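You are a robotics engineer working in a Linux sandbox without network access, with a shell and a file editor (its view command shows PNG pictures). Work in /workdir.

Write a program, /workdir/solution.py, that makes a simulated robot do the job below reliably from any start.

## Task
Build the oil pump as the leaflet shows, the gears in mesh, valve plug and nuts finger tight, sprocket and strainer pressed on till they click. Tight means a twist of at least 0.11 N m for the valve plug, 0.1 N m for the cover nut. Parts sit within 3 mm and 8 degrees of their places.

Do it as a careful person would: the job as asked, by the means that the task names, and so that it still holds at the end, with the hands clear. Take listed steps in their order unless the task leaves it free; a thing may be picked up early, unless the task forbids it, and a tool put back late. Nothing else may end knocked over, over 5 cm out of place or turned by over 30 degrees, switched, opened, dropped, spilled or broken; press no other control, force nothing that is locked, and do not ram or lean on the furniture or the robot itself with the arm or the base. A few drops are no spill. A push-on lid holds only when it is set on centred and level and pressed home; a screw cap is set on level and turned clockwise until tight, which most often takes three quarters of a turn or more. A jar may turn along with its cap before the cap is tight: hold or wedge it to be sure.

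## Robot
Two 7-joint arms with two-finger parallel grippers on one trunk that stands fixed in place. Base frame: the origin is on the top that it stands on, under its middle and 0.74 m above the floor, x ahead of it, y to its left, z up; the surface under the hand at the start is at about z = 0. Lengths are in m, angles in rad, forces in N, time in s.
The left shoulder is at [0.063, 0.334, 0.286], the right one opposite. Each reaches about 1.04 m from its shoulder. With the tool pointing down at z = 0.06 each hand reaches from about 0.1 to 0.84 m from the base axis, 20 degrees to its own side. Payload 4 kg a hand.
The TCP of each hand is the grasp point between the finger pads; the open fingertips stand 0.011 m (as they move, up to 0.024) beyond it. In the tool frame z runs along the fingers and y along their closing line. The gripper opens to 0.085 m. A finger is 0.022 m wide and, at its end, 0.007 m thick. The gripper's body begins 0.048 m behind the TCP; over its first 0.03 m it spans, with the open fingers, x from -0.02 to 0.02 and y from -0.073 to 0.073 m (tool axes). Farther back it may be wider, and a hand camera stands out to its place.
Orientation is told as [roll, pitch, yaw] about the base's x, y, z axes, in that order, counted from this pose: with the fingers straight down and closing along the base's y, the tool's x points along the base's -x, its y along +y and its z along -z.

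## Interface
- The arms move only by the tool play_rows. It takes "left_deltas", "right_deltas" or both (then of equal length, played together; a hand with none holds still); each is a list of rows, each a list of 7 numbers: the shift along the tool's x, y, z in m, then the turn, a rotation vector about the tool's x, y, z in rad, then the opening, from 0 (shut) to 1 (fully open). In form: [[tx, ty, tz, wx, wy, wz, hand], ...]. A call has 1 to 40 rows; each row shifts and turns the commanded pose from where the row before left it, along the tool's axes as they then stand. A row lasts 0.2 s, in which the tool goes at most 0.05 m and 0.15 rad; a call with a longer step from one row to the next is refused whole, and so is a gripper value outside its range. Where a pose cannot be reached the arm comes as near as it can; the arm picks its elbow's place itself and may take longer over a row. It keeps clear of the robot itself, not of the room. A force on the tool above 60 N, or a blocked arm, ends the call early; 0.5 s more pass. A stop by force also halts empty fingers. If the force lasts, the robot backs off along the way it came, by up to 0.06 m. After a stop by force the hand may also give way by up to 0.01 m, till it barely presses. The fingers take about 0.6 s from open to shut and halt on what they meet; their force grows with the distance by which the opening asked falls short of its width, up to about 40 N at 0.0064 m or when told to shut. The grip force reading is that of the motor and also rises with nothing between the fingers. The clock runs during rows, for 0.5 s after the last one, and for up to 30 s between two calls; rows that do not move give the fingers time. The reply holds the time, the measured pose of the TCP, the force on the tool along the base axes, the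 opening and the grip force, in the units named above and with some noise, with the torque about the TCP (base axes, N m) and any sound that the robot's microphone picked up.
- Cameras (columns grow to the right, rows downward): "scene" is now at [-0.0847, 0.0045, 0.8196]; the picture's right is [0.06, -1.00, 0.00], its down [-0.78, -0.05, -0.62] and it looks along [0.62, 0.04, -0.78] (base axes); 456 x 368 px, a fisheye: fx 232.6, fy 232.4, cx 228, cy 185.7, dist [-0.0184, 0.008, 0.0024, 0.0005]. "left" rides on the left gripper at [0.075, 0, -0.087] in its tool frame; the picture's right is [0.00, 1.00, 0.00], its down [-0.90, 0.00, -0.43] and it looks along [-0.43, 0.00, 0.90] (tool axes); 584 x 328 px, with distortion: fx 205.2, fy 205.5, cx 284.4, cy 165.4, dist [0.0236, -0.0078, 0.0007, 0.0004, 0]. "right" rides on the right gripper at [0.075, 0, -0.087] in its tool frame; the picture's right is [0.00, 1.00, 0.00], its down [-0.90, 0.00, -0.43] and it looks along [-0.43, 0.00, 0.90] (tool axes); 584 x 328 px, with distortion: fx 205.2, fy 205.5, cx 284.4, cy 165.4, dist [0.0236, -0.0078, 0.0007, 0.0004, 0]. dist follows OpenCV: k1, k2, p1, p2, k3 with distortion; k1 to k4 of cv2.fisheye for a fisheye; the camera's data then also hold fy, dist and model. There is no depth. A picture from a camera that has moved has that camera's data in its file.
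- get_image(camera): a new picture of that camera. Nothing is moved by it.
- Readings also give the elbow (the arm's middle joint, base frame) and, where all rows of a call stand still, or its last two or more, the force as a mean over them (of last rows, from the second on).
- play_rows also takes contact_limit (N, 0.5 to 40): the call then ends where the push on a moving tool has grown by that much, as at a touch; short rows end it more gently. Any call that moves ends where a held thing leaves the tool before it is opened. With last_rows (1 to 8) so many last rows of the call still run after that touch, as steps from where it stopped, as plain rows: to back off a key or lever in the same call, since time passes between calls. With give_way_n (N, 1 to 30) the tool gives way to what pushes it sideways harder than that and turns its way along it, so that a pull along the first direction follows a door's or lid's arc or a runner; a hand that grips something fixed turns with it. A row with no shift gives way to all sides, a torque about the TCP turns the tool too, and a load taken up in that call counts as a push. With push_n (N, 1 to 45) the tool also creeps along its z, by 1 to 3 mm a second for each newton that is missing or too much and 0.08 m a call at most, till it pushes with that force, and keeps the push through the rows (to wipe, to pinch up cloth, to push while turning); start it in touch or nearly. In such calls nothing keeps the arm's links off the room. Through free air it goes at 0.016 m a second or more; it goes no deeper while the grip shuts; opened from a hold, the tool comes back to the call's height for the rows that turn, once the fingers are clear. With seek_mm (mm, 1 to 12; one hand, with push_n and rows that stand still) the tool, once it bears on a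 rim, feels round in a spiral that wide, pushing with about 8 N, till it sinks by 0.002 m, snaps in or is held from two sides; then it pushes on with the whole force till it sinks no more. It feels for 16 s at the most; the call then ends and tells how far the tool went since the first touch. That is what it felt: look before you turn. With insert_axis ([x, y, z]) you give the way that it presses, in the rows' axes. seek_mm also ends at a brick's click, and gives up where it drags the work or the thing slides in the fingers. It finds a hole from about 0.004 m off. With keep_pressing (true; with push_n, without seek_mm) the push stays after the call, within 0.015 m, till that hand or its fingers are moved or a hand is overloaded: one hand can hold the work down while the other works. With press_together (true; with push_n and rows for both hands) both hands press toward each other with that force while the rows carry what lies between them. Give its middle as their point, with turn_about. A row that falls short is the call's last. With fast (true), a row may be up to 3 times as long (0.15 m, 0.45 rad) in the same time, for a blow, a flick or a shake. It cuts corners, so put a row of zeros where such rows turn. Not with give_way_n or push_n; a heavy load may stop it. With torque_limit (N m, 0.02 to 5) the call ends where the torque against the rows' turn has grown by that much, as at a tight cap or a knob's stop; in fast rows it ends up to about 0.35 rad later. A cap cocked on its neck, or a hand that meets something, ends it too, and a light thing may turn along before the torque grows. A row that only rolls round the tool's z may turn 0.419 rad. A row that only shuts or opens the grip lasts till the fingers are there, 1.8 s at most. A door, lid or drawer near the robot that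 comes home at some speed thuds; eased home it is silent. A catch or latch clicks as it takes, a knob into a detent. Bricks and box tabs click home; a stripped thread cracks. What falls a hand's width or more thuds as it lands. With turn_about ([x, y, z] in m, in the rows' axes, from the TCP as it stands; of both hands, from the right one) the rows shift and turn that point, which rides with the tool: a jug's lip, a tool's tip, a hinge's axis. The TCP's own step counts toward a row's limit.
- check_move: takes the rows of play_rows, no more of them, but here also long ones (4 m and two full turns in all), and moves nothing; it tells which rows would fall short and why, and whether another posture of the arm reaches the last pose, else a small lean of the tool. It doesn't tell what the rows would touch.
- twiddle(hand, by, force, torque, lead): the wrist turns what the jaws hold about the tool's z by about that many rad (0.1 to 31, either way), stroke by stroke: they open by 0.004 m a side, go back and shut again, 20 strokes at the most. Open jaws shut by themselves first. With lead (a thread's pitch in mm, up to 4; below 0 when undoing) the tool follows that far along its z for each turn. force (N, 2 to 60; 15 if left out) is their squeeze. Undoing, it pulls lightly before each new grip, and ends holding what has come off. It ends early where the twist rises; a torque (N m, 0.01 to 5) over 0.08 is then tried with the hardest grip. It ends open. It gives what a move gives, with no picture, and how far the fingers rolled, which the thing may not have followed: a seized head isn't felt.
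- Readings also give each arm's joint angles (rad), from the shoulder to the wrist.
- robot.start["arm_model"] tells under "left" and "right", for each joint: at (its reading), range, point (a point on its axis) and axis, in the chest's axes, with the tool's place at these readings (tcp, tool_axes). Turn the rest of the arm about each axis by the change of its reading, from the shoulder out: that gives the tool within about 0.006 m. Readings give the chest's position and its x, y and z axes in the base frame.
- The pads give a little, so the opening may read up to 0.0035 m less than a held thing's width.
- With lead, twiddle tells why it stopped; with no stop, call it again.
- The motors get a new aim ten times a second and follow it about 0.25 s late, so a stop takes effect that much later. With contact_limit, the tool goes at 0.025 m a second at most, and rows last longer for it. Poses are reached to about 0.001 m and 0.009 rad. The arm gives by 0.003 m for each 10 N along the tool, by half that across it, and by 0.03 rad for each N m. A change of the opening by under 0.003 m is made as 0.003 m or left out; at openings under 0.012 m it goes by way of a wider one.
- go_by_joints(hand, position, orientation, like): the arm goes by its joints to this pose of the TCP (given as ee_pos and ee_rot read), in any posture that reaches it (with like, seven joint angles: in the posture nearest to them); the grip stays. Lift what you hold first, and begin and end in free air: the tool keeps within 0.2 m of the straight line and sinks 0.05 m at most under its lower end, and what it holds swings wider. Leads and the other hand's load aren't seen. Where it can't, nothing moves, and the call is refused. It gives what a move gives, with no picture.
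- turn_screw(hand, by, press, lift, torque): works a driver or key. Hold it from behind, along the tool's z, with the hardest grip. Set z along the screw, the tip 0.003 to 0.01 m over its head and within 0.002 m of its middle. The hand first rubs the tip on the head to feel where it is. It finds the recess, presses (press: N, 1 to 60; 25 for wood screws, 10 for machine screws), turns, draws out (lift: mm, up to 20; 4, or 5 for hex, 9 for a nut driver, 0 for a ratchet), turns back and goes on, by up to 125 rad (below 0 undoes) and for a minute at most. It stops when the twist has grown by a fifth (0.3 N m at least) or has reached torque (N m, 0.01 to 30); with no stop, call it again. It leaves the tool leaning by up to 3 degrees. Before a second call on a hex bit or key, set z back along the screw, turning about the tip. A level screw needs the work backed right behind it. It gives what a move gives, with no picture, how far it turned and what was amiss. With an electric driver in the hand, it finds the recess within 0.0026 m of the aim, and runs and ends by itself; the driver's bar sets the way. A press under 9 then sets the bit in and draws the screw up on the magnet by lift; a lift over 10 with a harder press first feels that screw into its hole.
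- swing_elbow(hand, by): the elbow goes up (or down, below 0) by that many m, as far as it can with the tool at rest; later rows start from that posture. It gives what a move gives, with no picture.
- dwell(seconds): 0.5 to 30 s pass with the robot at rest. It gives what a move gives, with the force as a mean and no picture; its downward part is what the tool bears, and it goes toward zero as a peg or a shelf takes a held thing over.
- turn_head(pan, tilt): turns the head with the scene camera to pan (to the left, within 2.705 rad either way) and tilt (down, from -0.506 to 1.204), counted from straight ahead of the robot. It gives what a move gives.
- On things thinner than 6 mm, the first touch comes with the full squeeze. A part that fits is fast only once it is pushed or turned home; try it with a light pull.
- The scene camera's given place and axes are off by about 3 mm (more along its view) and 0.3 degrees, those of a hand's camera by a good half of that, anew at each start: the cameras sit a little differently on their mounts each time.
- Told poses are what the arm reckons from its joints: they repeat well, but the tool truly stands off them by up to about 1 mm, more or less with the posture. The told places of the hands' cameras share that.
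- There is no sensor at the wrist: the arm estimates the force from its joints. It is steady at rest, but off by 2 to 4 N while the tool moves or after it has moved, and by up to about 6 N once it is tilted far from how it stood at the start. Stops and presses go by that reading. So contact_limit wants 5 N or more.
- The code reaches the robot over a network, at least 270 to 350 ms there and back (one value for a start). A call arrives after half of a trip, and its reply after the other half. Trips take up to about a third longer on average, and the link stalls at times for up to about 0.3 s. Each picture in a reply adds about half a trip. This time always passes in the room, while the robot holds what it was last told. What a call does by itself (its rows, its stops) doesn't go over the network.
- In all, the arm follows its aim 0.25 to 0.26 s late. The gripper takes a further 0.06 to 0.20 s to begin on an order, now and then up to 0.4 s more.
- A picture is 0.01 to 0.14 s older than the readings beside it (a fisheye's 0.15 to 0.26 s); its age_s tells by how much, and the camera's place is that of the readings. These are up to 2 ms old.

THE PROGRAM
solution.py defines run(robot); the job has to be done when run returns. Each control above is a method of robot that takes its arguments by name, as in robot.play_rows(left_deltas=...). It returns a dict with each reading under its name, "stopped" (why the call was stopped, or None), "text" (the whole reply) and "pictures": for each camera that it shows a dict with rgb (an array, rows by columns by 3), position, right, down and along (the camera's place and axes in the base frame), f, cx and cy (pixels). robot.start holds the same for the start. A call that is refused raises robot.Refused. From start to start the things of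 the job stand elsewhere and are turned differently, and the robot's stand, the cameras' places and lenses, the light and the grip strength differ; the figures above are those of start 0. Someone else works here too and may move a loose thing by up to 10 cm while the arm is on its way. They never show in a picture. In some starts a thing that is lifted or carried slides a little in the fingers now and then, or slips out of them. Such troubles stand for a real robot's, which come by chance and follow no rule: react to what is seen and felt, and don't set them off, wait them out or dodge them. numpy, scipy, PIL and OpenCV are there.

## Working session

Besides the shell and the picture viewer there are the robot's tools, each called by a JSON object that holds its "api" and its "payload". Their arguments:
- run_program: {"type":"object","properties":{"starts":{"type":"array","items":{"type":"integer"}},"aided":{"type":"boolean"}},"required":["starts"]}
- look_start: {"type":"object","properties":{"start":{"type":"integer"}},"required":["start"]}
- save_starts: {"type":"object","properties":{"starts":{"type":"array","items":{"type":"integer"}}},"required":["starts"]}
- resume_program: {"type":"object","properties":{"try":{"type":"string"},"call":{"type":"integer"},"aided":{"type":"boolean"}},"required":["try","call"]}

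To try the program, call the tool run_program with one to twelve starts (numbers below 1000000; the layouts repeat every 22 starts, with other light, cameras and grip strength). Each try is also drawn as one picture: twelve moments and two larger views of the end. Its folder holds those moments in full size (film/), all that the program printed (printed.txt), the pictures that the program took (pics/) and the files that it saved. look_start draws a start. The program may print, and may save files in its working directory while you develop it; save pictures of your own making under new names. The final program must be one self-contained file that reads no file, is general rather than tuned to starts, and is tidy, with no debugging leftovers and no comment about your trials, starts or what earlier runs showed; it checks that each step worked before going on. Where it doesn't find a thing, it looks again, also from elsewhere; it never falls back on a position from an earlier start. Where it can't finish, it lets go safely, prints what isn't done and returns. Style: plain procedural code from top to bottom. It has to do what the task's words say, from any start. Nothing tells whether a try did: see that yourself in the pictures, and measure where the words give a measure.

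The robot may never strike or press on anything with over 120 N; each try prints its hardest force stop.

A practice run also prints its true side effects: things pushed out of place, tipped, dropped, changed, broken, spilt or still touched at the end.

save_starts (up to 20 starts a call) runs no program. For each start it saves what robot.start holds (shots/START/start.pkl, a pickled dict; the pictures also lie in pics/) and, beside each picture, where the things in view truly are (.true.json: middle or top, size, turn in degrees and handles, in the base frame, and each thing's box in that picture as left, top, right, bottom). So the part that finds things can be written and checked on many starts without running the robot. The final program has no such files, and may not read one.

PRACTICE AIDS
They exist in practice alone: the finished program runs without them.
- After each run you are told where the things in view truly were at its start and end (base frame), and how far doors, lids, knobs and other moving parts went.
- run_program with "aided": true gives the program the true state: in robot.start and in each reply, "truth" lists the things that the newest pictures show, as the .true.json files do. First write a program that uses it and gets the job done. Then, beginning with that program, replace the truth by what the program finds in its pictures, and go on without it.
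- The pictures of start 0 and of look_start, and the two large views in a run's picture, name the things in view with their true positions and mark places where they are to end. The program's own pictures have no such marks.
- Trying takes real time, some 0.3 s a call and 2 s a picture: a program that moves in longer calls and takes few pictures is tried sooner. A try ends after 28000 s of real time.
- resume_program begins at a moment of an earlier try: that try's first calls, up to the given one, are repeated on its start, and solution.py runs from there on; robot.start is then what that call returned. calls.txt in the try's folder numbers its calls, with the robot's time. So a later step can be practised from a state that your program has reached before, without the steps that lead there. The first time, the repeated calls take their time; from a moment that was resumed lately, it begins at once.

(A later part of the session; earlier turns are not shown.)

```bash
cd /workdir; mkdir -p dev; cat > dev/truth.py <<'E'
import json,glob
def truth(s):
    out={}
    for c in ['scene','left','right']:
        for t in json.load(open(f'/workdir/shots/{s}/pics/000_{c}.true.json'))['things']:
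            out[(t['name'],tuple(t['centre']))]=t
    return list(out.values())
if __name__=='__main__':
    names={}
    for s in range(24):
        for t in truth(s):
            names.setdefault(t['name'],[]).append((s,t))
    for n,l in names.items():
        print(n, l[0][1]['size'])
        for s,t in l: print('   ',s,t['centre'],t['size'] if t['size']!=l[0][1]['size'] else '',t['yaw'],t['tilt'],t['foot_top_z'], {k:v for k,v in t.items() if k not in('name','centre','size','yaw','tilt','foot_top_z','box')} or '')
E
python3 dev/truth.py
```

```text
idler spindle [0.012, 0.012, 0.045]
    0 [0.46, -0.141, 0.023]  -27.0 0 [0.0, 0.045] 
    1 [0.332, 0.274, 0.023]  4.0 0 [0.0, 0.045] 
    2 [0.352, 0.145, 0.023]  -55.0 0 [0.0, 0.045] 
    8 [0.392, -0.188, 0.023]  55.0 0 [0.0, 0.045] 
    9 [0.321, -0.298, 0.023]  141.0 0 [0.0, 0.045] 
    10 [0.241, 0.242, 0.023]  -83.0 0 [0.0, 0.045] 
    14 [0.182, 0.013, 0.023]  -173.0 0 [0.0, 0.045] 
    15 [0.302, -0.025, 0.023]  -56.0 0 [0.0, 0.045] 
    21 [0.423, -0.043, 0.023]  -66.0 0 [0.0, 0.045] 
    22 [0.46, -0.141, 0.023]  -27.0 0 [0.0, 0.045] 
    23 [0.332, 0.274, 0.023]  4.0 0 [0.0, 0.045] 
idler gear [0.036, 0.037, 0.024]
    0 [0.213, -0.214, 0.018]  -143.0 23 [-0.003, 0.039] 
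    2 [0.299, 0.29, 0.018]  138.0 25 [-0.004, 0.04] 
    3 [0.15, 0.107, 0.012]  107.0 0 [0.0, 0.024] 
    4 [0.435, 0.133, 0.012]  -106.0 0 [0.0, 0.024] 
    5 [0.338, 0.186, 0.012]  -84.0 0 [0.0, 0.024] 
    6 [0.364, -0.034, 0.017]  -13.0 20 [-0.002, 0.036] 
    7 [0.253, 0.312, 0.012]  -152.0 0 [0.0, 0.024] 
    8 [0.196, -0.184, 0.012]  -149.0 0 [0.0, 0.024] 
    9 [0.2, -0.067, 0.012]  -94.0 0 [0.0, 0.024] 
    10 [0.175, 0.103, 0.012]  155.0 0 [0.0, 0.024] 
    11 [0.406, -0.042, 0.012]  -80.0 0 [0.0, 0.024] 
    12 [0.273, 0.261, 0.012]  -178.0 0 [0.0, 0.024] 
    13 [0.173, 0.1, 0.012]  -113.0 0 [0.0, 0.024] 
    14 [0.322, -0.071, 0.022]  97.0 0 [0.01, 0.034] 
    15 [0.176, 0.06, 0.022]  -7.0 0 [0.01, 0.034] 
    16 [0.301, 0.244, 0.012]  0.0 0 [0.0, 0.024] 
    17 [0.206, -0.134, 0.012]  179.0 0 [0.0, 0.024] 
    18 [0.4, -0.143, 0.012]  50.0 0 [0.0, 0.024] 
    19 [0.451, -0.035, 0.012]  134.0 0 [0.0, 0.024] 
    20 [0.474, 0.048, 0.03]  -146.0 0 [0.017, 0.042] 
    21 [0.233, 0.014, 0.028]  15.0 0 [0.016, 0.04] 
    22 [0.213, -0.214, 0.018]  -143.0 23 [-0.003, 0.039] 
drive gear [0.036, 0.037, 0.074]
    0 [0.33, 0.155, 0.037]  -58.0 0 [0.0, 0.074] 
    1 [0.405, 0.302, 0.037]  11.0 0 [0.0, 0.074] 
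    2 [0.276, 0.578, 0.037]  117.0 0 [0.0, 0.074] 
    3 [0.181, 0.016, 0.037]  117.0 0 [0.0, 0.074] 
    4 [0.346, 0.253, 0.037]  64.0 0 [0.0, 0.074] 
    5 [0.414, -0.119, 0.037]  151.0 0 [0.0, 0.074] 
    6 [0.247, -0.018, 0.037]  -125.0 0 [0.0, 0.074] 
    7 [0.099, 0.134, 0.037]  -133.0 0 [0.0, 0.074] 
    8 [0.281, -0.028, 0.03]  138.0 43 [-0.014, 0.075] 
    9 [0.076, 0.067, 0.037]  -122.0 0 [0.0, 0.074] 
    10 [0.399, -0.078, 0.037]  -15.0 0 [0.0, 0.074] 
    11 [0.441, -0.106, 0.037]  23.0 0 [0.0, 0.074] 
    13 [0.185, -0.162, 0.037]  12.0 0 [0.0, 0.074] 
    14 [0.149, -0.128, 0.037]  142.0 0 [0.0, 0.074] 
    15 [0.344, 0.255, 0.037]  51.0 0 [0.0, 0.074] 
    16 [0.171, 0.004, 0.037]  28.0 0 [0.0, 0.074] 
    17 [0.143, -0.021, 0.037]  -118.0 0 [0.0, 0.074] 
    18 [0.434, -0.048, 0.037]  87.0 0 [0.0, 0.074] 
    19 [0.34, 0.162, 0.037]  -138.0 0 [0.0, 0.074] 
    20 [0.208, -0.195, 0.037]  105.0 0 [0.0, 0.074] 
    21 [0.353, 0.221, 0.037]  27.0 0 [0.0, 0.074] 
    22 [0.33, 0.155, 0.037]  -58.0 0 [0.0, 0.074] 
    23 [0.405, 0.302, 0.037]  11.0 0 [0.0, 0.074] 
relief spring [0.013, 0.013, 0.024]
    0 [0.308, -0.083, 0.022]  -104.0 0 [0.01, 0.034] 
    1 [0.267, -0.058, 0.012]  -153.0 0 [0.0, 0.024] 
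    6 [0.397, -0.263, 0.012]  68.0 0 [0.0, 0.024] 
    7 [0.246, -0.22, 0.022]  0.0 0 [0.01, 0.034] 
    8 [0.204, -0.086, 0.012]  160.0 0 [0.0, 0.024] 
    9 [0.463, -0.203, 0.012]  -130.0 0 [0.0, 0.024] 
    10 [0.467, -0.281, 0.012]  -178.0 0 [0.0, 0.024] 
    12 [0.344, -0.026, 0.012]  85.0 0 [0.0, 0.024] 
    14 [0.468, -0.192, 0.012]  165.0 0 [0.0, 0.024] 
    19 [0.439, -0.096, 0.012]  22.0 0 [0.0, 0.024] 
    20 [0.287, -0.294, 0.012]  140.0 0 [0.0, 0.024] 
    23 [0.267, -0.058, 0.012]  -153.0 0 [0.0, 0.024] 
red gasket [0.098, 0.08, 0.002]
    0 [0.372, 0.053, 0.017]  -90.0 0 [0.016, 0.018] 
    1 [0.309, 0.414, 0.017]  -74.0 0 [0.016, 0.018] 
    2 [0.303, 0.331, 0.025]  -89.0 29 [0.0, 0.05] 
    3 [0.394, 0.078, 0.017]  -83.0 0 [0.016, 0.018] 
    4 [0.366, 0.034, 0.017]  -95.0 0 [0.016, 0.018] 
    5 [0.428, 0.073, 0.017]  -120.0 0 [0.016, 0.018] 
    6 [0.37, 0.076, 0.017]  -94.0 0 [0.016, 0.018] 
    7 [0.34, 0.122, 0.017]  -105.0 0 [0.016, 0.018] 
    8 [0.396, 0.081, 0.017]  -82.0 0 [0.016, 0.018] 
    9 [0.386, 0.053, 0.017]  -93.0 0 [0.016, 0.018] 
    10 [0.43, 0.058, 0.017]  -75.0 0 [0.016, 0.018] 
    11 [0.395, 0.032, 0.017]  -98.0 0 [0.016, 0.018] 
    12 [0.35, 0.082, 0.017]  -91.0 0 [0.016, 0.018] 
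    13 [0.368, 0.093, 0.017]  -61.0 0 [0.016, 0.018] 
    14 [0.398, 0.037, 0.017]  -109.0 0 [0.016, 0.018] 
    15 [0.291, 0.132, 0.017]  -92.0 0 [0.016, 0.018] 
    16 [0.423, 0.071, 0.017]  -106.0 0 [0.016, 0.018] 
    17 [0.377, 0.059, 0.017]  -111.0 0 [0.016, 0.018] 
    18 [0.423, 0.039, 0.017]  -89.0 0 [0.016, 0.018] 
    19 [0.358, 0.023, 0.017]  -97.0 0 [0.016, 0.018] 
    20 [0.44, 0.033, 0.017]  -126.0 0 [0.016, 0.018] 
    21 [0.356, 0.108, 0.017]  -86.0 0 [0.016, 0.018] 
    22 [0.372, 0.053, 0.017]  -90.0 0 [0.016, 0.018] 
    23 [0.309, 0.414, 0.017]  -74.0 0 [0.016, 0.018] 
pump cover [0.098, 0.08, 0.021]
    0 [0.4, -0.314, 0.026]  -160.0 0 [0.016, 0.037] 
    1 [0.34, 0.186, 0.016]  97.0 7 [0.0, 0.031] 
    2 [0.321, -0.179, 0.02]  -45.0 10 [-0.001, 0.041] 
    3 [0.401, -0.214, 0.011]  -4.0 0 [0.0, 0.021] 
    4 [0.376, -0.39, 0.027]  -85.0 0 [0.016, 0.037] 
    5 [0.444, -0.267, 0.011]  112.0 0 [0.0, 0.021] 
    6 [0.412, -0.492, 0.011]  -63.0 0 [0.0, 0.021] 
    7 [0.32, -0.202, 0.02]  -103.0 12 [0.0, 0.04] 
    8 [0.394, -0.073, 0.011]  -95.0 0 [0.0, 0.021] 
    9 [0.365, -0.072, 0.02]  -177.0 10 [-0.001, 0.041] 
    10 [0.44, -0.423, 0.022]  121.0 12 [-0.001, 0.046] 
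    11 [0.396, -0.226, 0.016]  -141.0 5 [0.0, 0.033] 
    12 [0.376, -0.311, 0.026]  15.0 0 [0.016, 0.037] 
    13 [0.437, -0.225, 0.011]  -97.0 0 [0.0, 0.021] 
    14 [0.404, -0.46, 0.02]  -40.0 10 [-0.001, 0.04] 
    15 [0.351, -0.111, 0.011]  -86.0 0 [0.0, 0.021] 
    16 [0.496, -0.438, 0.011]  -123.0 0 [0.0, 0.021] 
    17 [0.448, -0.095, 0.011]  -47.0 0 [0.0, 0.021] 
    18 [0.408, -0.269, 0.027]  52.0 0 [0.016, 0.037] 
    19 [0.451, -0.451, 0.021]  -1.0 14 [0.0, 0.042] 
    20 [0.464, -0.155, 0.011]  74.0 0 [0.0, 0.021] 
    21 [0.436, -0.353, 0.024]  -158.0 17 [0.0, 0.048] 
    22 [0.4, -0.314, 0.026]  -160.0 0 [0.016, 0.037] 
    23 [0.34, 0.186, 0.016]  97.0 7 [0.0, 0.031] 
valve plug [0.023, 0.022, 0.021]
    0 [0.34, -0.464, 0.011]  -31.0 0 [0.0, 0.021] 
    1 [0.438, 0.0, 0.011]  -95.0 0 [0.0, 0.021] 
    3 [0.414, -0.061, 0.011]  50.0 0 [0.0, 0.021] 
    7 [0.439, -0.412, 0.011]  149.0 0 [0.0, 0.021] 
    8 [0.397, -0.462, 0.011]  52.0 0 [0.0, 0.021] 
    10 [0.342, -0.297, 0.011]  76.0 0 [0.0, 0.021] 
    14 [0.388, -0.286, 0.011]  -106.0 0 [0.0, 0.021] 
    18 [0.384, -0.55, 0.011]  121.0 0 [0.0, 0.021] 
    19 [0.423, -0.28, 0.011]  137.0 0 [0.0, 0.021] 
    20 [0.288, -0.486, 0.011]  52.0 0 [0.0, 0.021] 
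    21 [0.449, -0.245, 0.011]  138.0 0 [0.0, 0.021] 
    22 [0.34, -0.464, 0.011]  -31.0 0 [0.0, 0.021] 
    23 [0.438, 0.0, 0.011]  -95.0 0 [0.0, 0.021] 
cover nut [0.017, 0.017, 0.01]
    0 [0.442, -0.213, 0.005]  97.0 0 [0.0, 0.01] 
    0 [0.311, -0.28, 0.015]  -165.0 0 [0.01, 0.02] 
    1 [0.41, 0.117, 0.005]  162.0 0 [0.0, 0.01] 
    1 [0.271, -0.12, 0.005]  -16.0 0 [0.0, 0.01] 
    3 [0.353, -0.377, 0.01]  -140.0 0 [0.005, 0.015] 
    3 [0.422, -0.567, 0.005]  150.0 0 [0.0, 0.01] 
    3 [0.409, -0.299, 0.005]  163.0 0 [0.0, 0.01] 
    3 [0.373, -0.287, 0.005]  173.0 0 [0.0, 0.01] 
    4 [0.255, -0.04, 0.015]  -40.0 0 [0.01, 0.02] 
    4 [0.344, -0.472, 0.005]  30.0 0 [0.0, 0.01] 
    4 [0.493, -0.362, 0.005]  147.0 0 [0.0, 0.01] 
    4 [0.435, -0.262, 0.005]  -61.0 0 [0.0, 0.01] 
    5 [0.285, -0.322, 0.005]  84.0 0 [0.0, 0.01] 
    5 [0.533, -0.343, 0.005]  131.0 0 [0.0, 0.01] 
    5 [0.277, -0.396, 0.017]  -49.0 0 [0.012, 0.022] 
    5 [0.362, -0.277, 0.005]  -173.0 0 [0.0, 0.01] 
    6 [0.337, -0.123, 0.015]  82.0 0 [0.01, 0.02] 
    6 [0.455, -0.362, 0.005]  -19.0 0 [0.0, 0.01] 
    6 [0.319, -0.439, 0.008]  88.0 93 [-0.004, 0.019] 
    7 [0.309, -0.489, 0.005]  -162.0 0 [0.0, 0.01] 
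    7 [0.421, -0.176, 0.005]  -67.0 0 [0.0, 0.01] 
    8 [0.297, -0.28, 0.015]  69.0 0 [0.01, 0.02] 
    8 [0.425, -0.54, 0.005]  142.0 0 [0.0, 0.01] 
    9 [0.423, -0.151, 0.005]  -136.0 0 [0.0, 0.01] 
    9 [0.365, -0.447, 0.005]  165.0 0 [0.0, 0.01] 
    9 [0.45, -0.29, 0.005]  160.0 0 [0.0, 0.01] 
    9 [0.393, -0.25, 0.005]  71.0 0 [0.0, 0.01] 
    10 [0.397, -0.138, 0.005]  81.0 0 [0.0, 0.01] 
    10 [0.494, -0.24, 0.005]  90.0 0 [0.0, 0.01] 
    11 [0.368, -0.318, 0.005]  137.0 0 [0.0, 0.01] 
    11 [0.338, -0.12, 0.015]  3.0 0 [0.01, 0.02] 
    11 [0.276, -0.358, 0.017]  -166.0 0 [0.012, 0.022] 
    12 [0.279, -0.294, 0.005]  -104.0 0 [0.0, 0.01] 
    12 [0.311, -0.035, 0.005]  131.0 0 [0.0, 0.01] 
    12 [0.35, -0.468, 0.005]  137.0 0 [0.0, 0.01] 
    12 [0.307, -0.422, 0.005]  -48.0 0 [0.0, 0.01] 
    13 [0.464, -0.432, 0.005]  -58.0 0 [0.0, 0.01] 
    13 [0.506, -0.463, 0.005]  98.0 0 [0.0, 0.01] 
    13 [0.468, -0.373, 0.005]  -120.0 0 [0.0, 0.01] 
    14 [0.23, -0.297, 0.007]  148.0 101 [-0.005, 0.02] 
    14 [0.247, -0.096, 0.015]  104.0 0 [0.01, 0.02] 
    14 [0.495, -0.359, 0.005]  -76.0 0 [0.0, 0.01] 
    14 [0.419, -0.206, 0.005]  -139.0 0 [0.0, 0.01] 
    15 [0.245, -0.154, 0.015]  -40.0 0 [0.01, 0.02] 
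    15 [0.255, -0.467, 0.005]  93.0 0 [0.0, 0.01] 
    16 [0.253, -0.268, 0.016]  90.0 4 [0.01, 0.021] 
    16 [0.293, -0.279, 0.015]  159.0 0 [0.01, 0.02] 
    17 [0.298, -0.354, 0.017]  11.0 0 [0.012, 0.022] 
    17 [0.493, -0.452, 0.005]  7.0 0 [0.0, 0.01] 
    17 [0.405, -0.446, 0.005]  -75.0 0 [0.0, 0.01] 
    17 [0.407, -0.269, 0.005]  -96.0 0 [0.0, 0.01] 
    18 [0.343, -0.407, 0.005]  64.0 0 [0.0, 0.01] 
    19 [0.296, -0.538, 0.005]  -21.0 0 [0.0, 0.01] 
    19 [0.398, -0.226, 0.005]  158.0 0 [0.0, 0.01] 
    20 [0.408, -0.28, 0.005]  -176.0 0 [0.0, 0.01] 
    20 [0.382, -0.193, 0.005]  175.0 0 [0.0, 0.01] 
    21 [0.388, -0.485, 0.005]  -10.0 0 [0.0, 0.01] 
    21 [0.314, -0.271, 0.015]  127.0 0 [0.01, 0.02] 
    22 [0.442, -0.213, 0.005]  97.0 0 [0.0, 0.01] 
    22 [0.311, -0.28, 0.015]  -165.0 0 [0.01, 0.02] 
    23 [0.41, 0.117, 0.005]  162.0 0 [0.0, 0.01] 
    23 [0.271, -0.12, 0.005]  -16.0 0 [0.0, 0.01] 
drive sprocket [0.05, 0.05, 0.019]
    0 [0.23, -0.313, 0.019]  -107.0 32 [-0.006, 0.044] 
    1 [0.106, 0.033, 0.01]  35.0 0 [0.0, 0.019] 
    2 [0.25, -0.058, 0.016]  84.0 24 [-0.006, 0.038] 
    3 [0.383, -0.498, 0.01]  162.0 0 [0.0, 0.019] 
    4 [0.26, -0.469, 0.022]  -113.0 0 [0.012, 0.031] 
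    5 [0.317, -0.531, 0.013]  -59.0 16 [-0.006, 0.032] 
    7 [0.214, -0.413, 0.022]  -2.0 0 [0.012, 0.031] 
    8 [0.377, -0.331, 0.01]  -44.0 0 [0.0, 0.019] 
    9 [0.306, -0.494, 0.02]  17.0 36 [-0.006, 0.045] 
    10 [0.17, -0.301, 0.01]  -59.0 0 [0.0, 0.019] 
    11 [0.383, -0.478, 0.01]  -41.0 0 [0.0, 0.019] 
    12 [0.389, -0.209, 0.01]  -91.0 0 [0.0, 0.019] 
    14 [0.181, -0.365, 0.01]  71.0 0 [0.0, 0.019] 
    15 [0.301, -0.254, 0.018]  128.0 16 [0.001, 0.035] 
    16 [0.436, -0.244, 0.01]  94.0 0 [0.0, 0.019] 
    17 [0.314, -0.579, 0.01]  -121.0 0 [0.0, 0.019] 
    20 [0.413, -0.459, 0.015]  126.0 20 [-0.007, 0.036] 
    22 [0.23, -0.313, 0.019]  -107.0 32 [-0.006, 0.044] 
    23 [0.106, 0.033, 0.01]  35.0 0 [0.0, 0.019] 
pickup strainer [0.048, 0.047, 0.058]
    0 [0.373, 0.248, 0.016]  -12.0 71 [-0.015, 0.048] 
    1 [0.445, 0.504, 0.016]  -128.0 71 [-0.015, 0.048] 
    2 [0.006, 0.428, 0.016]  -126.0 71 [-0.015, 0.048] 
    3 [0.475, 0.208, 0.016]  -96.0 71 [-0.015, 0.048] 
    4 [0.453, -0.167, 0.016]  151.0 71 [-0.015, 0.048] 
    5 [0.136, -0.076, 0.016]  83.0 71 [-0.015, 0.048] 
    6 [0.176, 0.217, 0.016]  168.0 71 [-0.015, 0.048] 
    7 [0.377, -0.026, 0.016]  49.0 71 [-0.015, 0.048] 
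    8 [0.181, 0.191, 0.016]  -88.0 71 [-0.015, 0.048] 
    9 [0.416, 0.218, 0.016]  -177.0 71 [-0.015, 0.048] 
    10 [0.159, -0.049, 0.016]  -19.0 71 [-0.015, 0.048] 
    11 [0.145, 0.117, 0.016]  -153.0 71 [-0.015, 0.048] 
    12 [0.365, -0.13, 0.016]  145.0 71 [-0.015, 0.048] 
    13 [0.167, -0.057, 0.016]  74.0 71 [-0.015, 0.048] 
    14 [0.401, 0.186, 0.016]  -25.0 71 [-0.015, 0.048] 
    15 [0.001, 0.142, 0.016]  150.0 71 [-0.015, 0.048] 
    16 [0.431, -0.098, 0.016]  154.0 71 [-0.015, 0.048] 
    17 [0.148, 0.231, 0.016]  152.0 71 [-0.015, 0.048] 
    18 [0.4, 0.134, 0.016]  -175.0 71 [-0.015, 0.048] 
    19 [0.131, 0.006, 0.016]  -55.0 71 [-0.015, 0.048] 
    20 [0.144, -0.116, 0.017]  14.0 71 [-0.024, 0.057] 
    21 [0.091, 0.125, 0.016]  -151.0 71 [-0.015, 0.048] 
    22 [0.373, 0.248, 0.016]  -12.0 71 [-0.015, 0.048] 
    23 [0.445, 0.504, 0.016]  -128.0 71 [-0.015, 0.048] 
cover rest [0.066, 0.092, 0.016]
    0 [0.379, -0.361, 0.008]  -57.0 0 [0.0, 0.016] 
    1 [0.329, -0.027, 0.008]  -90.0 0 [0.0, 0.016] 
    2 [0.292, -0.09, 0.008]  -122.0 0 [0.0, 0.016] 
    3 [0.374, -0.389, 0.008]  -99.0 0 [0.0, 0.016] 
    4 [0.376, -0.39, 0.008]  -85.0 0 [0.0, 0.016] 
    5 [0.379, -0.377, 0.008]  -90.0 0 [0.0, 0.016] 
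    6 [0.379, -0.377, 0.008]  -90.0 0 [0.0, 0.016] 
    7 [0.329, -0.327, 0.008]  -90.0 0 [0.0, 0.016] 
    8 [0.394, -0.394, 0.008]  -85.0 0 [0.0, 0.016] 
    9 [0.379, -0.377, 0.008]  -90.0 0 [0.0, 0.016] 
    10 [0.381, -0.385, 0.008]  -106.0 0 [0.0, 0.016] 
    11 [0.379, -0.377, 0.008]  -90.0 0 [0.0, 0.016] 
    12 [0.362, -0.339, 0.008]  -77.0 0 [0.0, 0.016] 
    13 [0.379, -0.377, 0.008]  -90.0 0 [0.0, 0.016] 
    15 [0.336, -0.242, 0.008]  -64.0 0 [0.0, 0.016] 
    16 [0.424, -0.36, 0.008]  -78.0 0 [0.0, 0.016] 
    17 [0.379, -0.377, 0.008]  -90.0 0 [0.0, 0.016] 
    18 [0.44, -0.268, 0.008]  -126.0 0 [0.0, 0.016] 
    19 [0.442, -0.398, 0.008]  -84.0 0 [0.0, 0.016] 
    20 [0.426, -0.407, 0.008]  -101.0 0 [0.0, 0.016] 
    21 [0.377, -0.378, 0.008]  -102.0 0 [0.0, 0.016] 
    22 [0.379, -0.361, 0.008]  -57.0 0 [0.0, 0.016] 
    23 [0.329, -0.027, 0.008]  -90.0 0 [0.0, 0.016] 
valve block [0.21, 0.076, 0.024]
    0 [0.257, -0.423, 0.012]  -85.0 0 [0.0, 0.024] 
    1 [0.195, -0.083, 0.012]  -90.0 0 [0.0, 0.024] 
    2 [0.162, -0.127, 0.012]  -90.0 0 [0.0, 0.024] 
    3 [0.262, -0.427, 0.012]  -90.0 0 [0.0, 0.024] 
    4 [0.252, -0.459, 0.012]  -91.0 0 [0.0, 0.024] 
    5 [0.263, -0.464, 0.012]  -94.0 0 [0.0, 0.024] 
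    6 [0.272, -0.437, 0.012]  -91.0 0 [0.0, 0.024] 
    7 [0.181, -0.421, 0.012]  -103.0 0 [0.0, 0.024] 
    8 [0.262, -0.427, 0.012]  -90.0 0 [0.0, 0.024] 
    9 [0.262, -0.427, 0.012]  -90.0 0 [0.0, 0.024] 
    10 [0.262, -0.427, 0.012]  -90.0 0 [0.0, 0.024] 
    11 [0.247, -0.422, 0.012]  -82.0 0 [0.0, 0.024] 
    12 [0.212, -0.377, 0.012]  -90.0 0 [0.0, 0.024] 
    13 [0.244, -0.425, 0.012]  -92.0 0 [0.0, 0.024] 
    14 [0.262, -0.427, 0.012]  -90.0 0 [0.0, 0.024] 
    15 [0.162, -0.327, 0.012]  -90.0 0 [0.0, 0.024] 
    16 [0.252, -0.475, 0.012]  -95.0 0 [0.0, 0.024] 
    17 [0.27, -0.424, 0.012]  -90.0 0 [0.0, 0.024] 
    18 [0.262, -0.427, 0.012]  -90.0 0 [0.0, 0.024] 
    19 [0.202, -0.449, 0.012]  -94.0 0 [0.0, 0.024] 
    20 [0.187, -0.458, 0.012]  -77.0 0 [0.0, 0.024] 
    21 [0.262, -0.427, 0.012]  -90.0 0 [0.0, 0.024] 
    22 [0.257, -0.423, 0.012]  -85.0 0 [0.0, 0.024] 
    23 [0.195, -0.083, 0.012]  -90.0 0 [0.0, 0.024] 
leaflet [0.42, 0.193, 0.265]
    0 [0.616, -0.167, 0.133]  -90.0 0 [0.0, 0.265] 
    1 [0.573, 0.153, 0.133]  -93.0 0 [0.0, 0.265] 
    2 [0.492, 0.13, 0.133]  -93.0 0 [0.0, 0.265] 
    3 [0.61, -0.081, 0.133]  -86.0 0 [0.0, 0.265] 
    4 [0.63, -0.141, 0.133]  -90.0 0 [0.0, 0.265] 
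    5 [0.63, -0.081, 0.133]  -90.0 0 [0.0, 0.265] 
    6 [0.606, -0.141, 0.133]  -93.0 0 [0.0, 0.265] 
    7 [0.557, -0.05, 0.133]  -93.0 0 [0.0, 0.265] 
    8 [0.61, -0.138, 0.133]  -91.0 0 [0.0, 0.265] 
    9 [0.611, -0.13, 0.133]  -88.0 0 [0.0, 0.265] 
    10 [0.631, -0.162, 0.133]  -90.0 0 [0.0, 0.265] 
    11 [0.596, -0.235, 0.133]  -95.0 0 [0.0, 0.265] 
    12 [0.559, -0.083, 0.133]  -91.0 0 [0.0, 0.265] 
    13 [0.615, -0.213, 0.133]  -94.0 0 [0.0, 0.265] 
    14 [0.603, -0.117, 0.133]  -94.0 0 [0.0, 0.265] 
    15 [0.518, -0.076, 0.133]  -88.0 0 [0.0, 0.265] 
    16 [0.606, -0.127, 0.133]  -87.0 0 [0.0, 0.265] 
    17 [0.628, -0.179, 0.133]  -92.0 0 [0.0, 0.265] 
    18 [0.617, -0.21, 0.133]  -93.0 0 [0.0, 0.265] 
    19 [0.617, -0.151, 0.133]  -94.0 0 [0.0, 0.265] 
    20 [0.631, -0.162, 0.133]  -90.0 0 [0.0, 0.265] 
    21 [0.621, -0.143, 0.133]  -88.0 0 [0.0, 0.265] 
    22 [0.616, -0.167, 0.133]  -90.0 0 [0.0, 0.265] 
    23 [0.573, 0.153, 0.133]  -93.0 0 [0.0, 0.265] 
gasket rest [0.066, 0.092, 0.016]
    0 [0.372, 0.053, 0.008]  -90.0 0 [0.0, 0.016] 
    1 [0.309, 0.414, 0.008]  -74.0 0 [0.0, 0.016] 
    2 [0.3, 0.348, 0.008]  -86.0 0 [0.0, 0.016] 
    3 [0.394, 0.078, 0.008]  -83.0 0 [0.0, 0.016] 
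    4 [0.366, 0.034, 0.008]  -95.0 0 [0.0, 0.016] 
    5 [0.428, 0.073, 0.008]  -120.0 0 [0.0, 0.016] 
    6 [0.37, 0.076, 0.008]  -94.0 0 [0.0, 0.016] 
    7 [0.34, 0.122, 0.008]  -105.0 0 [0.0, 0.016] 
    8 [0.396, 0.081, 0.008]  -82.0 0 [0.0, 0.016] 
    10 [0.43, 0.058, 0.008]  -75.0 0 [0.0, 0.016] 
    11 [0.395, 0.032, 0.008]  -98.0 0 [0.0, 0.016] 
    12 [0.35, 0.082, 0.008]  -91.0 0 [0.0, 0.016] 
    13 [0.368, 0.093, 0.008]  -61.0 0 [0.0, 0.016] 
    15 [0.291, 0.132, 0.008]  -92.0 0 [0.0, 0.016] 
    16 [0.423, 0.071, 0.008]  -106.0 0 [0.0, 0.016] 
    17 [0.377, 0.059, 0.008]  -111.0 0 [0.0, 0.016] 
    18 [0.423, 0.039, 0.008]  -89.0 0 [0.0, 0.016] 
    19 [0.358, 0.023, 0.008]  -97.0 0 [0.0, 0.016] 
    20 [0.44, 0.033, 0.008]  -126.0 0 [0.0, 0.016] 
    21 [0.356, 0.108, 0.008]  -86.0 0 [0.0, 0.016] 
    22 [0.372, 0.053, 0.008]  -90.0 0 [0.0, 0.016] 
    23 [0.309, 0.414, 0.008]  -74.0 0 [0.0, 0.016] 
gear block [0.21, 0.064, 0.016]
    0 [0.257, 0.103, 0.008]  -90.0 0 [0.0, 0.016] 
    1 [0.207, 0.453, 0.008]  -90.0 0 [0.0, 0.016] 
    3 [0.257, 0.103, 0.008]  -90.0 0 [0.0, 0.016] 
    4 [0.257, 0.103, 0.008]  -90.0 0 [0.0, 0.016] 
    5 [0.257, 0.103, 0.008]  -90.0 0 [0.0, 0.016] 
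    11 [0.257, 0.103, 0.008]  -90.0 0 [0.0, 0.016] 
    13 [0.257, 0.103, 0.008]  -90.0 0 [0.0, 0.016] 
    16 [0.257, 0.103, 0.008]  -90.0 0 [0.0, 0.016] 
    17 [0.257, 0.103, 0.008]  -90.0 0 [0.0, 0.016] 
    18 [0.257, 0.103, 0.008]  -90.0 0 [0.0, 0.016] 
    19 [0.257, 0.103, 0.008]  -90.0 0 [0.0, 0.016] 
    20 [0.257, 0.103, 0.008]  -90.0 0 [0.0, 0.016] 
    21 [0.259, 0.11, 0.008]  -90.0 0 [0.0, 0.016] 
    22 [0.257, 0.103, 0.008]  -90.0 0 [0.0, 0.016] 
    23 [0.207, 0.453, 0.008]  -90.0 0 [0.0, 0.016] 
relief piston [0.014, 0.014, 0.024]
    4 [0.393, -0.2, 0.012]  -30.0 0 [0.0, 0.024] 
    5 [0.484, -0.401, 0.012]  55.0 0 [0.0, 0.024] 
    7 [0.354, -0.4, 0.012]  50.0 0 [0.0, 0.024] 
    8 [0.478, -0.372, 0.012]  -179.0 0 [0.0, 0.024] 
    9 [0.469, -0.469, 0.012]  -101.0 0 [0.0, 0.024] 
    10 [0.389, -0.289, 0.012]  -48.0 0 [0.0, 0.024] 
    11 [0.319, -0.519, 0.012]  -78.0 0 [0.0, 0.024] 
    13 [0.399, -0.438, 0.012]  -166.0 0 [0.0, 0.024] 
    14 [0.43, -0.142, 0.012]  -2.0 0 [0.0, 0.024] 
    15 [0.267, -0.105, 0.012]  161.0 0 [0.0, 0.024] 
    16 [0.425, -0.192, 0.012]  -33.0 0 [0.0, 0.024] 
    18 [0.399, -0.462, 0.012]  -63.0 0 [0.0, 0.024] 
    19 [0.385, -0.07, 0.012]  121.0 0 [0.0, 0.024] 
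    20 [0.365, -0.319, 0.012]  -28.0 0 [0.0, 0.024] 
    21 [0.422, -0.096, 0.012]  165.0 0 [0.0, 0.024] 
```

```bash
cd /workdir; python3 -c "
from PIL import Image
import pickle
ims=[]
for s in range(24):
    d=pickle.load(open(f'shots/{s}/start.pkl','rb'))
    ims.append(Image.fromarray(d['pictures']['scene']['rgb']))
    print(s,d['left_ee_pos'],d['left_ee_rot'],d['right_ee_pos'],d['right_ee_rot'],d['head pan, tilt'],d['chest position'], d['pictures']['scene']['position'], d['pictures']['left']['f'],d['pictures']['right']['f'], d['pictures']['left']['rgb'].shape, d['pictures']['scene']['rgb'].shape)
for k in range(2):
    W=Image.new('RGB',(456*4,368*3))
    for i in range(12): W.paste(ims[k*12+i],((i%4)*456,(i//4)*368))
    W.save(f'dev/scenes{k}.png')
"
```

```text
0 [0.4586, -0.0349, 0.3752] [0.0, 0.0, 0.0] [0.4109, -0.4405, 0.273] [0.0, 0.002, -0.002] [0.059, 0.902] [0.0, -0.0001, 0.2859] [-0.0847  0.0045  0.8196] 205.2 205.2 (328, 584, 3) (368, 456, 3)
1 [0.4879, 0.429, 0.3219] [0.0, -0.002, 0.0] [0.3757, -0.0315, 0.2883] [0.0, -0.002, -0.002] [0.539, 1.201] [0.0001, -0.0001, 0.286] [-0.112   0.0287  0.8   ] 205.2 205.2 (328, 584, 3) (368, 456, 3)
2 [0.4427, 0.3153, 0.3488] [0.0, -0.002, 0.0] [0.3746, -0.0349, 0.3513] [0.0, 0.0, 0.0] [0.735, 1.201] [0.0, -0.0, 0.2859] [-0.1185  0.0374  0.8   ] 205.2 205.2 (328, 584, 3) (368, 456, 3)
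3 [0.5409, -0.044, 0.2875] [0.0, 0.0, -0.002] [0.4164, -0.562, 0.3663] [0.002, 0.0, 0.002] [-0.382, 1.054] [0.0, 0.0, 0.2858] [-0.0986 -0.0247  0.8088] 205.2 205.2 (328, 584, 3) (368, 456, 3)
4 [0.458, -0.0453, 0.3745] [0.0, 0.002, 0.002] [0.4251, -0.4822, 0.3314] [0.0, 0.0, 0.0] [-0.195, 0.967] [-0.0001, 0.0003, 0.2857] [-0.0896 -0.0139  0.8149] 205.2 205.2 (328, 584, 3) (368, 456, 3)
5 [0.4593, -0.0213, 0.3674] [0.0, 0.0, 0.0] [0.4429, -0.4955, 0.3036] [-0.002, 0.0, 0.0] [0.054, 0.84] [-0.0001, 0.0002, 0.2857] [-0.0814  0.0042  0.8245] 205.2 205.2 (328, 584, 3) (368, 456, 3)
6 [0.4587, -0.0173, 0.3751] [0.002, -0.002, -0.005] [0.4459, -0.6065, 0.2916] [0.0, 0.0, 0.0] [-0.176, 0.99] [-0.0001, 0.0001, 0.2859] [-0.0908 -0.0123  0.8132] 205.2 205.2 (328, 584, 3) (368, 456, 3)
7 [0.5432, -0.0073, 0.2873] [0.0, 0.0, 0.0] [0.4064, -0.5696, 0.3013] [0.0, 0.0, 0.0] [-0.225, 0.855] [-0.0002, -0.0001, 0.2859] [-0.0841 -0.0173  0.8232] 205.2 205.2 (328, 584, 3) (368, 456, 3)
8 [0.5356, -0.0921, 0.2694] [0.0, 0.0, 0.0] [0.3626, -0.5116, 0.3394] [0.0, 0.0, 0.002] [-0.122, 1.201] [0.0001, 0.0, 0.2859] [-0.1045 -0.0068  0.8   ] 205.2 205.2 (328, 584, 3) (368, 456, 3)
9 [0.4595, -0.0082, 0.375] [0.0, 0.0, 0.0] [0.4705, -0.587, 0.2764] [0.0, 0.0, 0.0] [-0.07, 1.025] [0.0001, 0.0, 0.2857] [-0.092  -0.0048  0.8109] 205.2 205.2 (328, 584, 3) (368, 456, 3)
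10 [0.4597, -0.0092, 0.3748] [0.0, 0.0, -0.002] [0.4286, -0.6417, 0.2687] [0.0, 0.0, 0.0] [-0.759, 0.843] [-0.0001, -0.0, 0.2856] [-0.1031 -0.0541  0.8242] 205.2 205.2 (328, 584, 3) (368, 456, 3)
11 [0.4544, -0.0683, 0.3708] [0.0, 0.002, -0.002] [0.4365, -0.6127, 0.3243] [0.0, 0.0, 0.0] [-0.035, 1.058] [-0.0001, 0.0001, 0.286] [-0.0941 -0.0023  0.8087] 205.2 205.2 (328, 584, 3) (368, 456, 3)
12 [0.5414, 0.0502, 0.3032] [0.002, 0.0, -0.002] [0.4552, -0.4173, 0.3169] [0.0, -0.002, 0.0] [-0.241, 1.201] [-0.0001, 0.0, 0.2859] [-0.1057 -0.0133  0.8   ] 205.2 205.2 (328, 584, 3) (368, 456, 3)
13 [0.4569, -0.0492, 0.3736] [0.0, 0.002, 0.0] [0.4161, -0.6137, 0.2708] [0.0, 0.0, 0.0] [-0.283, 0.915] [-0.0, 0.0, 0.2858] [-0.0883 -0.0208  0.8187] 205.2 205.2 (328, 584, 3) (368, 456, 3)
14 [0.3697, -0.0695, 0.3747] [0.0, 0.0, 0.0] [0.337, -0.5048, 0.3749] [0.0, 0.0, 0.0] [-0.387, 0.929] [0.0002, 0.0002, 0.2857] [-0.0915 -0.028   0.8178] 205.2 205.2 (328, 584, 3) (368, 456, 3)
15 [0.4581, 0.043, 0.3755] [-0.002, -0.001, 0.0] [0.3916, -0.377, 0.3481] [0.0, -0.002, -0.002] [-0.412, 1.066] [0.0001, 0.0001, 0.2857] [-0.1001 -0.0261  0.8081] 205.2 205.2 (328, 584, 3) (368, 456, 3)
16 [0.4583, -0.0351, 0.3756] [-0.002, 0.0, -0.002] [0.3856, -0.4399, 0.3032] [0.0, 0.0, 0.0] [-0.049, 1.115] [0.0, 0.0002, 0.2857] [-0.098 -0.003  0.805] 205.2 205.2 (328, 584, 3) (368, 456, 3)
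17 [0.5366, -0.0818, 0.2919] [0.0, 0.0, -0.002] [0.4318, -0.6156, 0.2677] [0.002, 0.002, -0.002] [-0.344, 1.155] [-0.0, 0.0001, 0.286] [-0.1042 -0.0199  0.8026] 205.2 205.2 (328, 584, 3) (368, 456, 3)
18 [0.5428, -0.0179, 0.3021] [0.0, 0.0, 0.0] [0.4637, -0.5924, 0.2735] [0.0, 0.0, 0.0] [-0.541, 1.201] [-0.0, -0.0001, 0.2858] [-0.1121 -0.0288  0.8   ] 205.2 205.2 (328, 584, 3) (368, 456, 3)
19 [0.4596, -0.0069, 0.3754] [0.0, 0.0, 0.0] [0.4121, -0.4727, 0.2816] [0.0, 0.0, 0.0] [-0.691, 1.201] [-0.0001, 0.0001, 0.2858] [-0.117  -0.0356  0.8   ] 205.2 205.2 (328, 584, 3) (368, 456, 3)
20 [0.4606, -0.0011, 0.3738] [0.002, 0.0, 0.0] [0.4641, -0.5817, 0.3129] [0.002, 0.001, 0.0] [-0.688, 0.951] [0.0001, 0.0, 0.2858] [-0.1039 -0.0461  0.8161] 205.2 205.2 (328, 584, 3) (368, 456, 3)
21 [0.5444, -0.0038, 0.3067] [0.0, -0.002, 0.002] [0.4076, -0.546, 0.3346] [0.0, 0.0, -0.002] [-0.49, 0.963] [0.0001, 0.0002, 0.2857] [-0.0966 -0.0339  0.8152] 205.2 205.2 (328, 584, 3) (368, 456, 3)
22 [0.5424, -0.0324, 0.2994] [0.0, 0.0, 0.0] [0.465, -0.58, 0.2899] [0.001, 0.002, 0.0] [-0.024, 0.988] [0.0, -0.0001, 0.2859] [-0.0896 -0.0018  0.8134] 205.2 205.2 (328, 584, 3) (368, 456, 3)
23 [0.4888, 0.4967, 0.2656] [0.0, 0.002, -0.002] [0.3758, -0.0177, 0.3418] [0.0, 0.0, 0.0] [0.813, 1.201] [0.0, -0.0, 0.2859] [-0.1215  0.0406  0.8   ] 205.2 205.2 (328, 584, 3) (368, 456, 3)
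```

View /workdir/dev/scenes0.png

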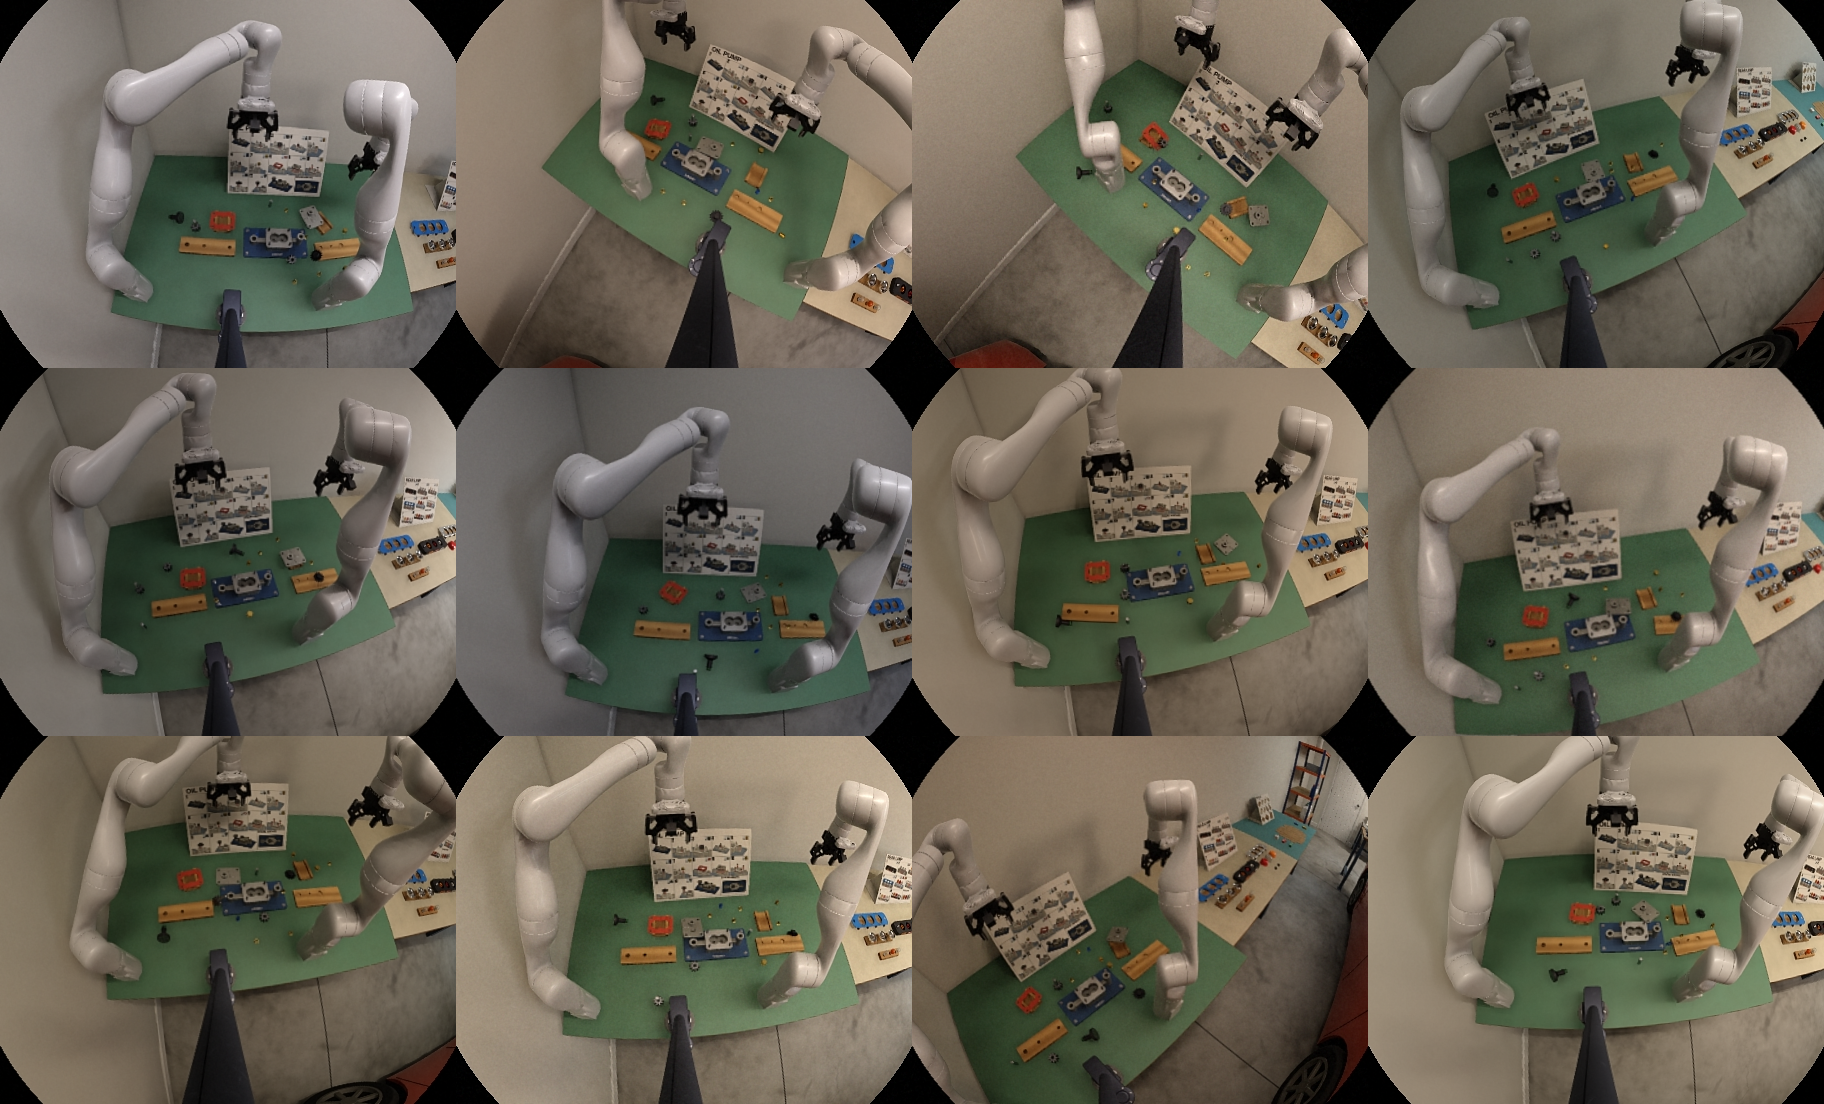

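{"api": "look_start", "payload": {"start": 8}}

```text
clock: 0.0
left_ee_pos: [0.5356, -0.0921, 0.2694]
left_ee_rot: [0.0, 0.0, 0.0]
left_wrist_force: [0.0, 0.0, 0.0]
left_wrist_torque: [0.0, 0.0, 0.0]
left_finger_gap: 0.0853
left_grasp_force: 0.0
left_joint angles: [0.745, 0.871, 0.073, 0.63, -0.056, 1.642, 2.44]
left_elbow: [0.2999, 0.1159, 0.5569]
right_ee_pos: [0.3626, -0.5116, 0.3394]
right_ee_rot: [0.0, 0.0, 0.002]
right_wrist_force: [0.0, 0.0, 0.0]
right_wrist_torque: [0.0, 0.0, 0.0]
right_finger_gap: 0.0853
right_grasp_force: 0.0
right_joint angles: [-0.068, 0.101, 0.536, 1.66, -0.052, 1.395, -2.529]
right_elbow: [0.1048, -0.339, 0.7038]
chest position: [0.0001, 0.0, 0.2859]
chest axes: [[1.0, 0.0, 0.0], [0.0, 1.0, 0.0], [0.0, 0.0, 1.0]]
head pan, tilt: [-0.122, 1.201]
pictures: runs/003_start8/pics/000_scene.png, runs/003_start8/pics/000_right.png, runs/003_start8/pics/000_left.png
```

View /workdir/runs/003_start8/pics/000_scene.png

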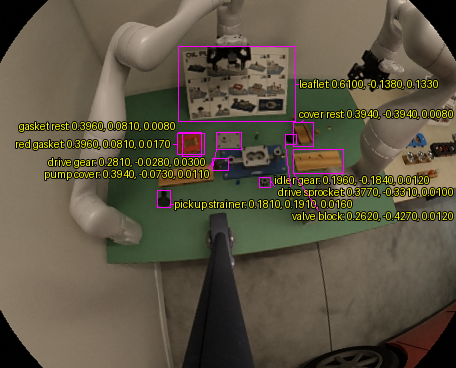

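View /workdir/runs/003_start8/pics/000_left.png

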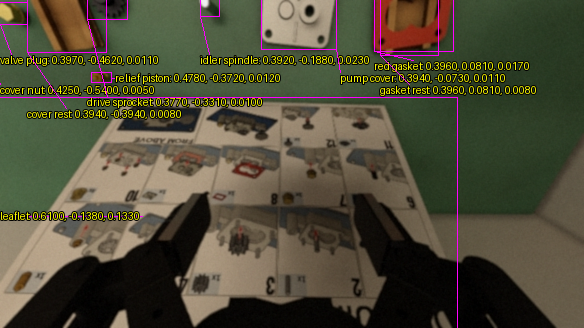

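```bash
cd /workdir; cat > solution.py <<'E'
import numpy as np, pickle, os, sys
from scipy.spatial.transform import Rotation as Rot
R0=np.diag([-1.,1.,-1.])
def rot(rpy): return Rot.from_euler('xyz',rpy).as_matrix()@R0
def rpy(R): return Rot.from_matrix(R@R0).as_euler('xyz')
def run(robot):
    print(os.getcwd(), sys.path, os.listdir('.'), [a for a in dir(robot) if a[0]!='_'])
    S={'r':robot.start}
    def move(h,p,R,g=1.0):
        r=S['r']; p0=np.array(r[h+'_ee_pos']); Ra=rot(r[h+'_ee_rot'])
        rv=Rot.from_matrix(Ra.T@R).as_rotvec(); d=np.array(p)-p0
        n=int(max(np.linalg.norm(d)/0.045,np.linalg.norm(rv)/0.14))+1
        rows=[];Rc=Ra
        for i in range(n):
            rows.append([*(Rc.T@d/n),*(rv/n),g]); Rc=Rc@Rot.from_rotvec(rv/n).as_matrix()
        rows.append([0]*6+[g])
        S['r']=robot.play_rows(**{h+'_deltas':[[float(x) for x in r] for r in rows]})
        print(S['r']['text'], list(S['r']['pictures']))
    def pic(h):
        r=robot.get_image(camera=h); print(r['text']); return r
    move('left',[0.35,0.3,0.35],rot([0,0,0]))
    # leaflet
    n=np.array([-0.866,0,0.5]); up=np.array([0.5,0,0.866])
    R=rot([0,-0.6,0])
    c=np.array([0.59,-0.167,0.133])
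    move('right',[0.35,-0.3,0.3],R)
    for v in (0.08,0.0):
      for y in (-0.12,0,0.12):
        cam=c+n*0.175+up*v+np.array([0,y,0])
        move('right',cam-R@np.array([0.075,0,-0.087]),R)
        pic('right')
    move('right',[0.35,-0.2,0.25],rot([0,0,0]))
    for p in ([0.33,-0.16,0.2],[0.30,-0.16,0.12],[0.30,-0.22,0.12],[0.30,-0.10,0.12]):
        move('right',p,rot([0,0,0])); pic('right')
    move('right',[0.33,-0.16,0.14],rot([0,0.44,0])); pic('right')
E
```

```text
(no output)
```

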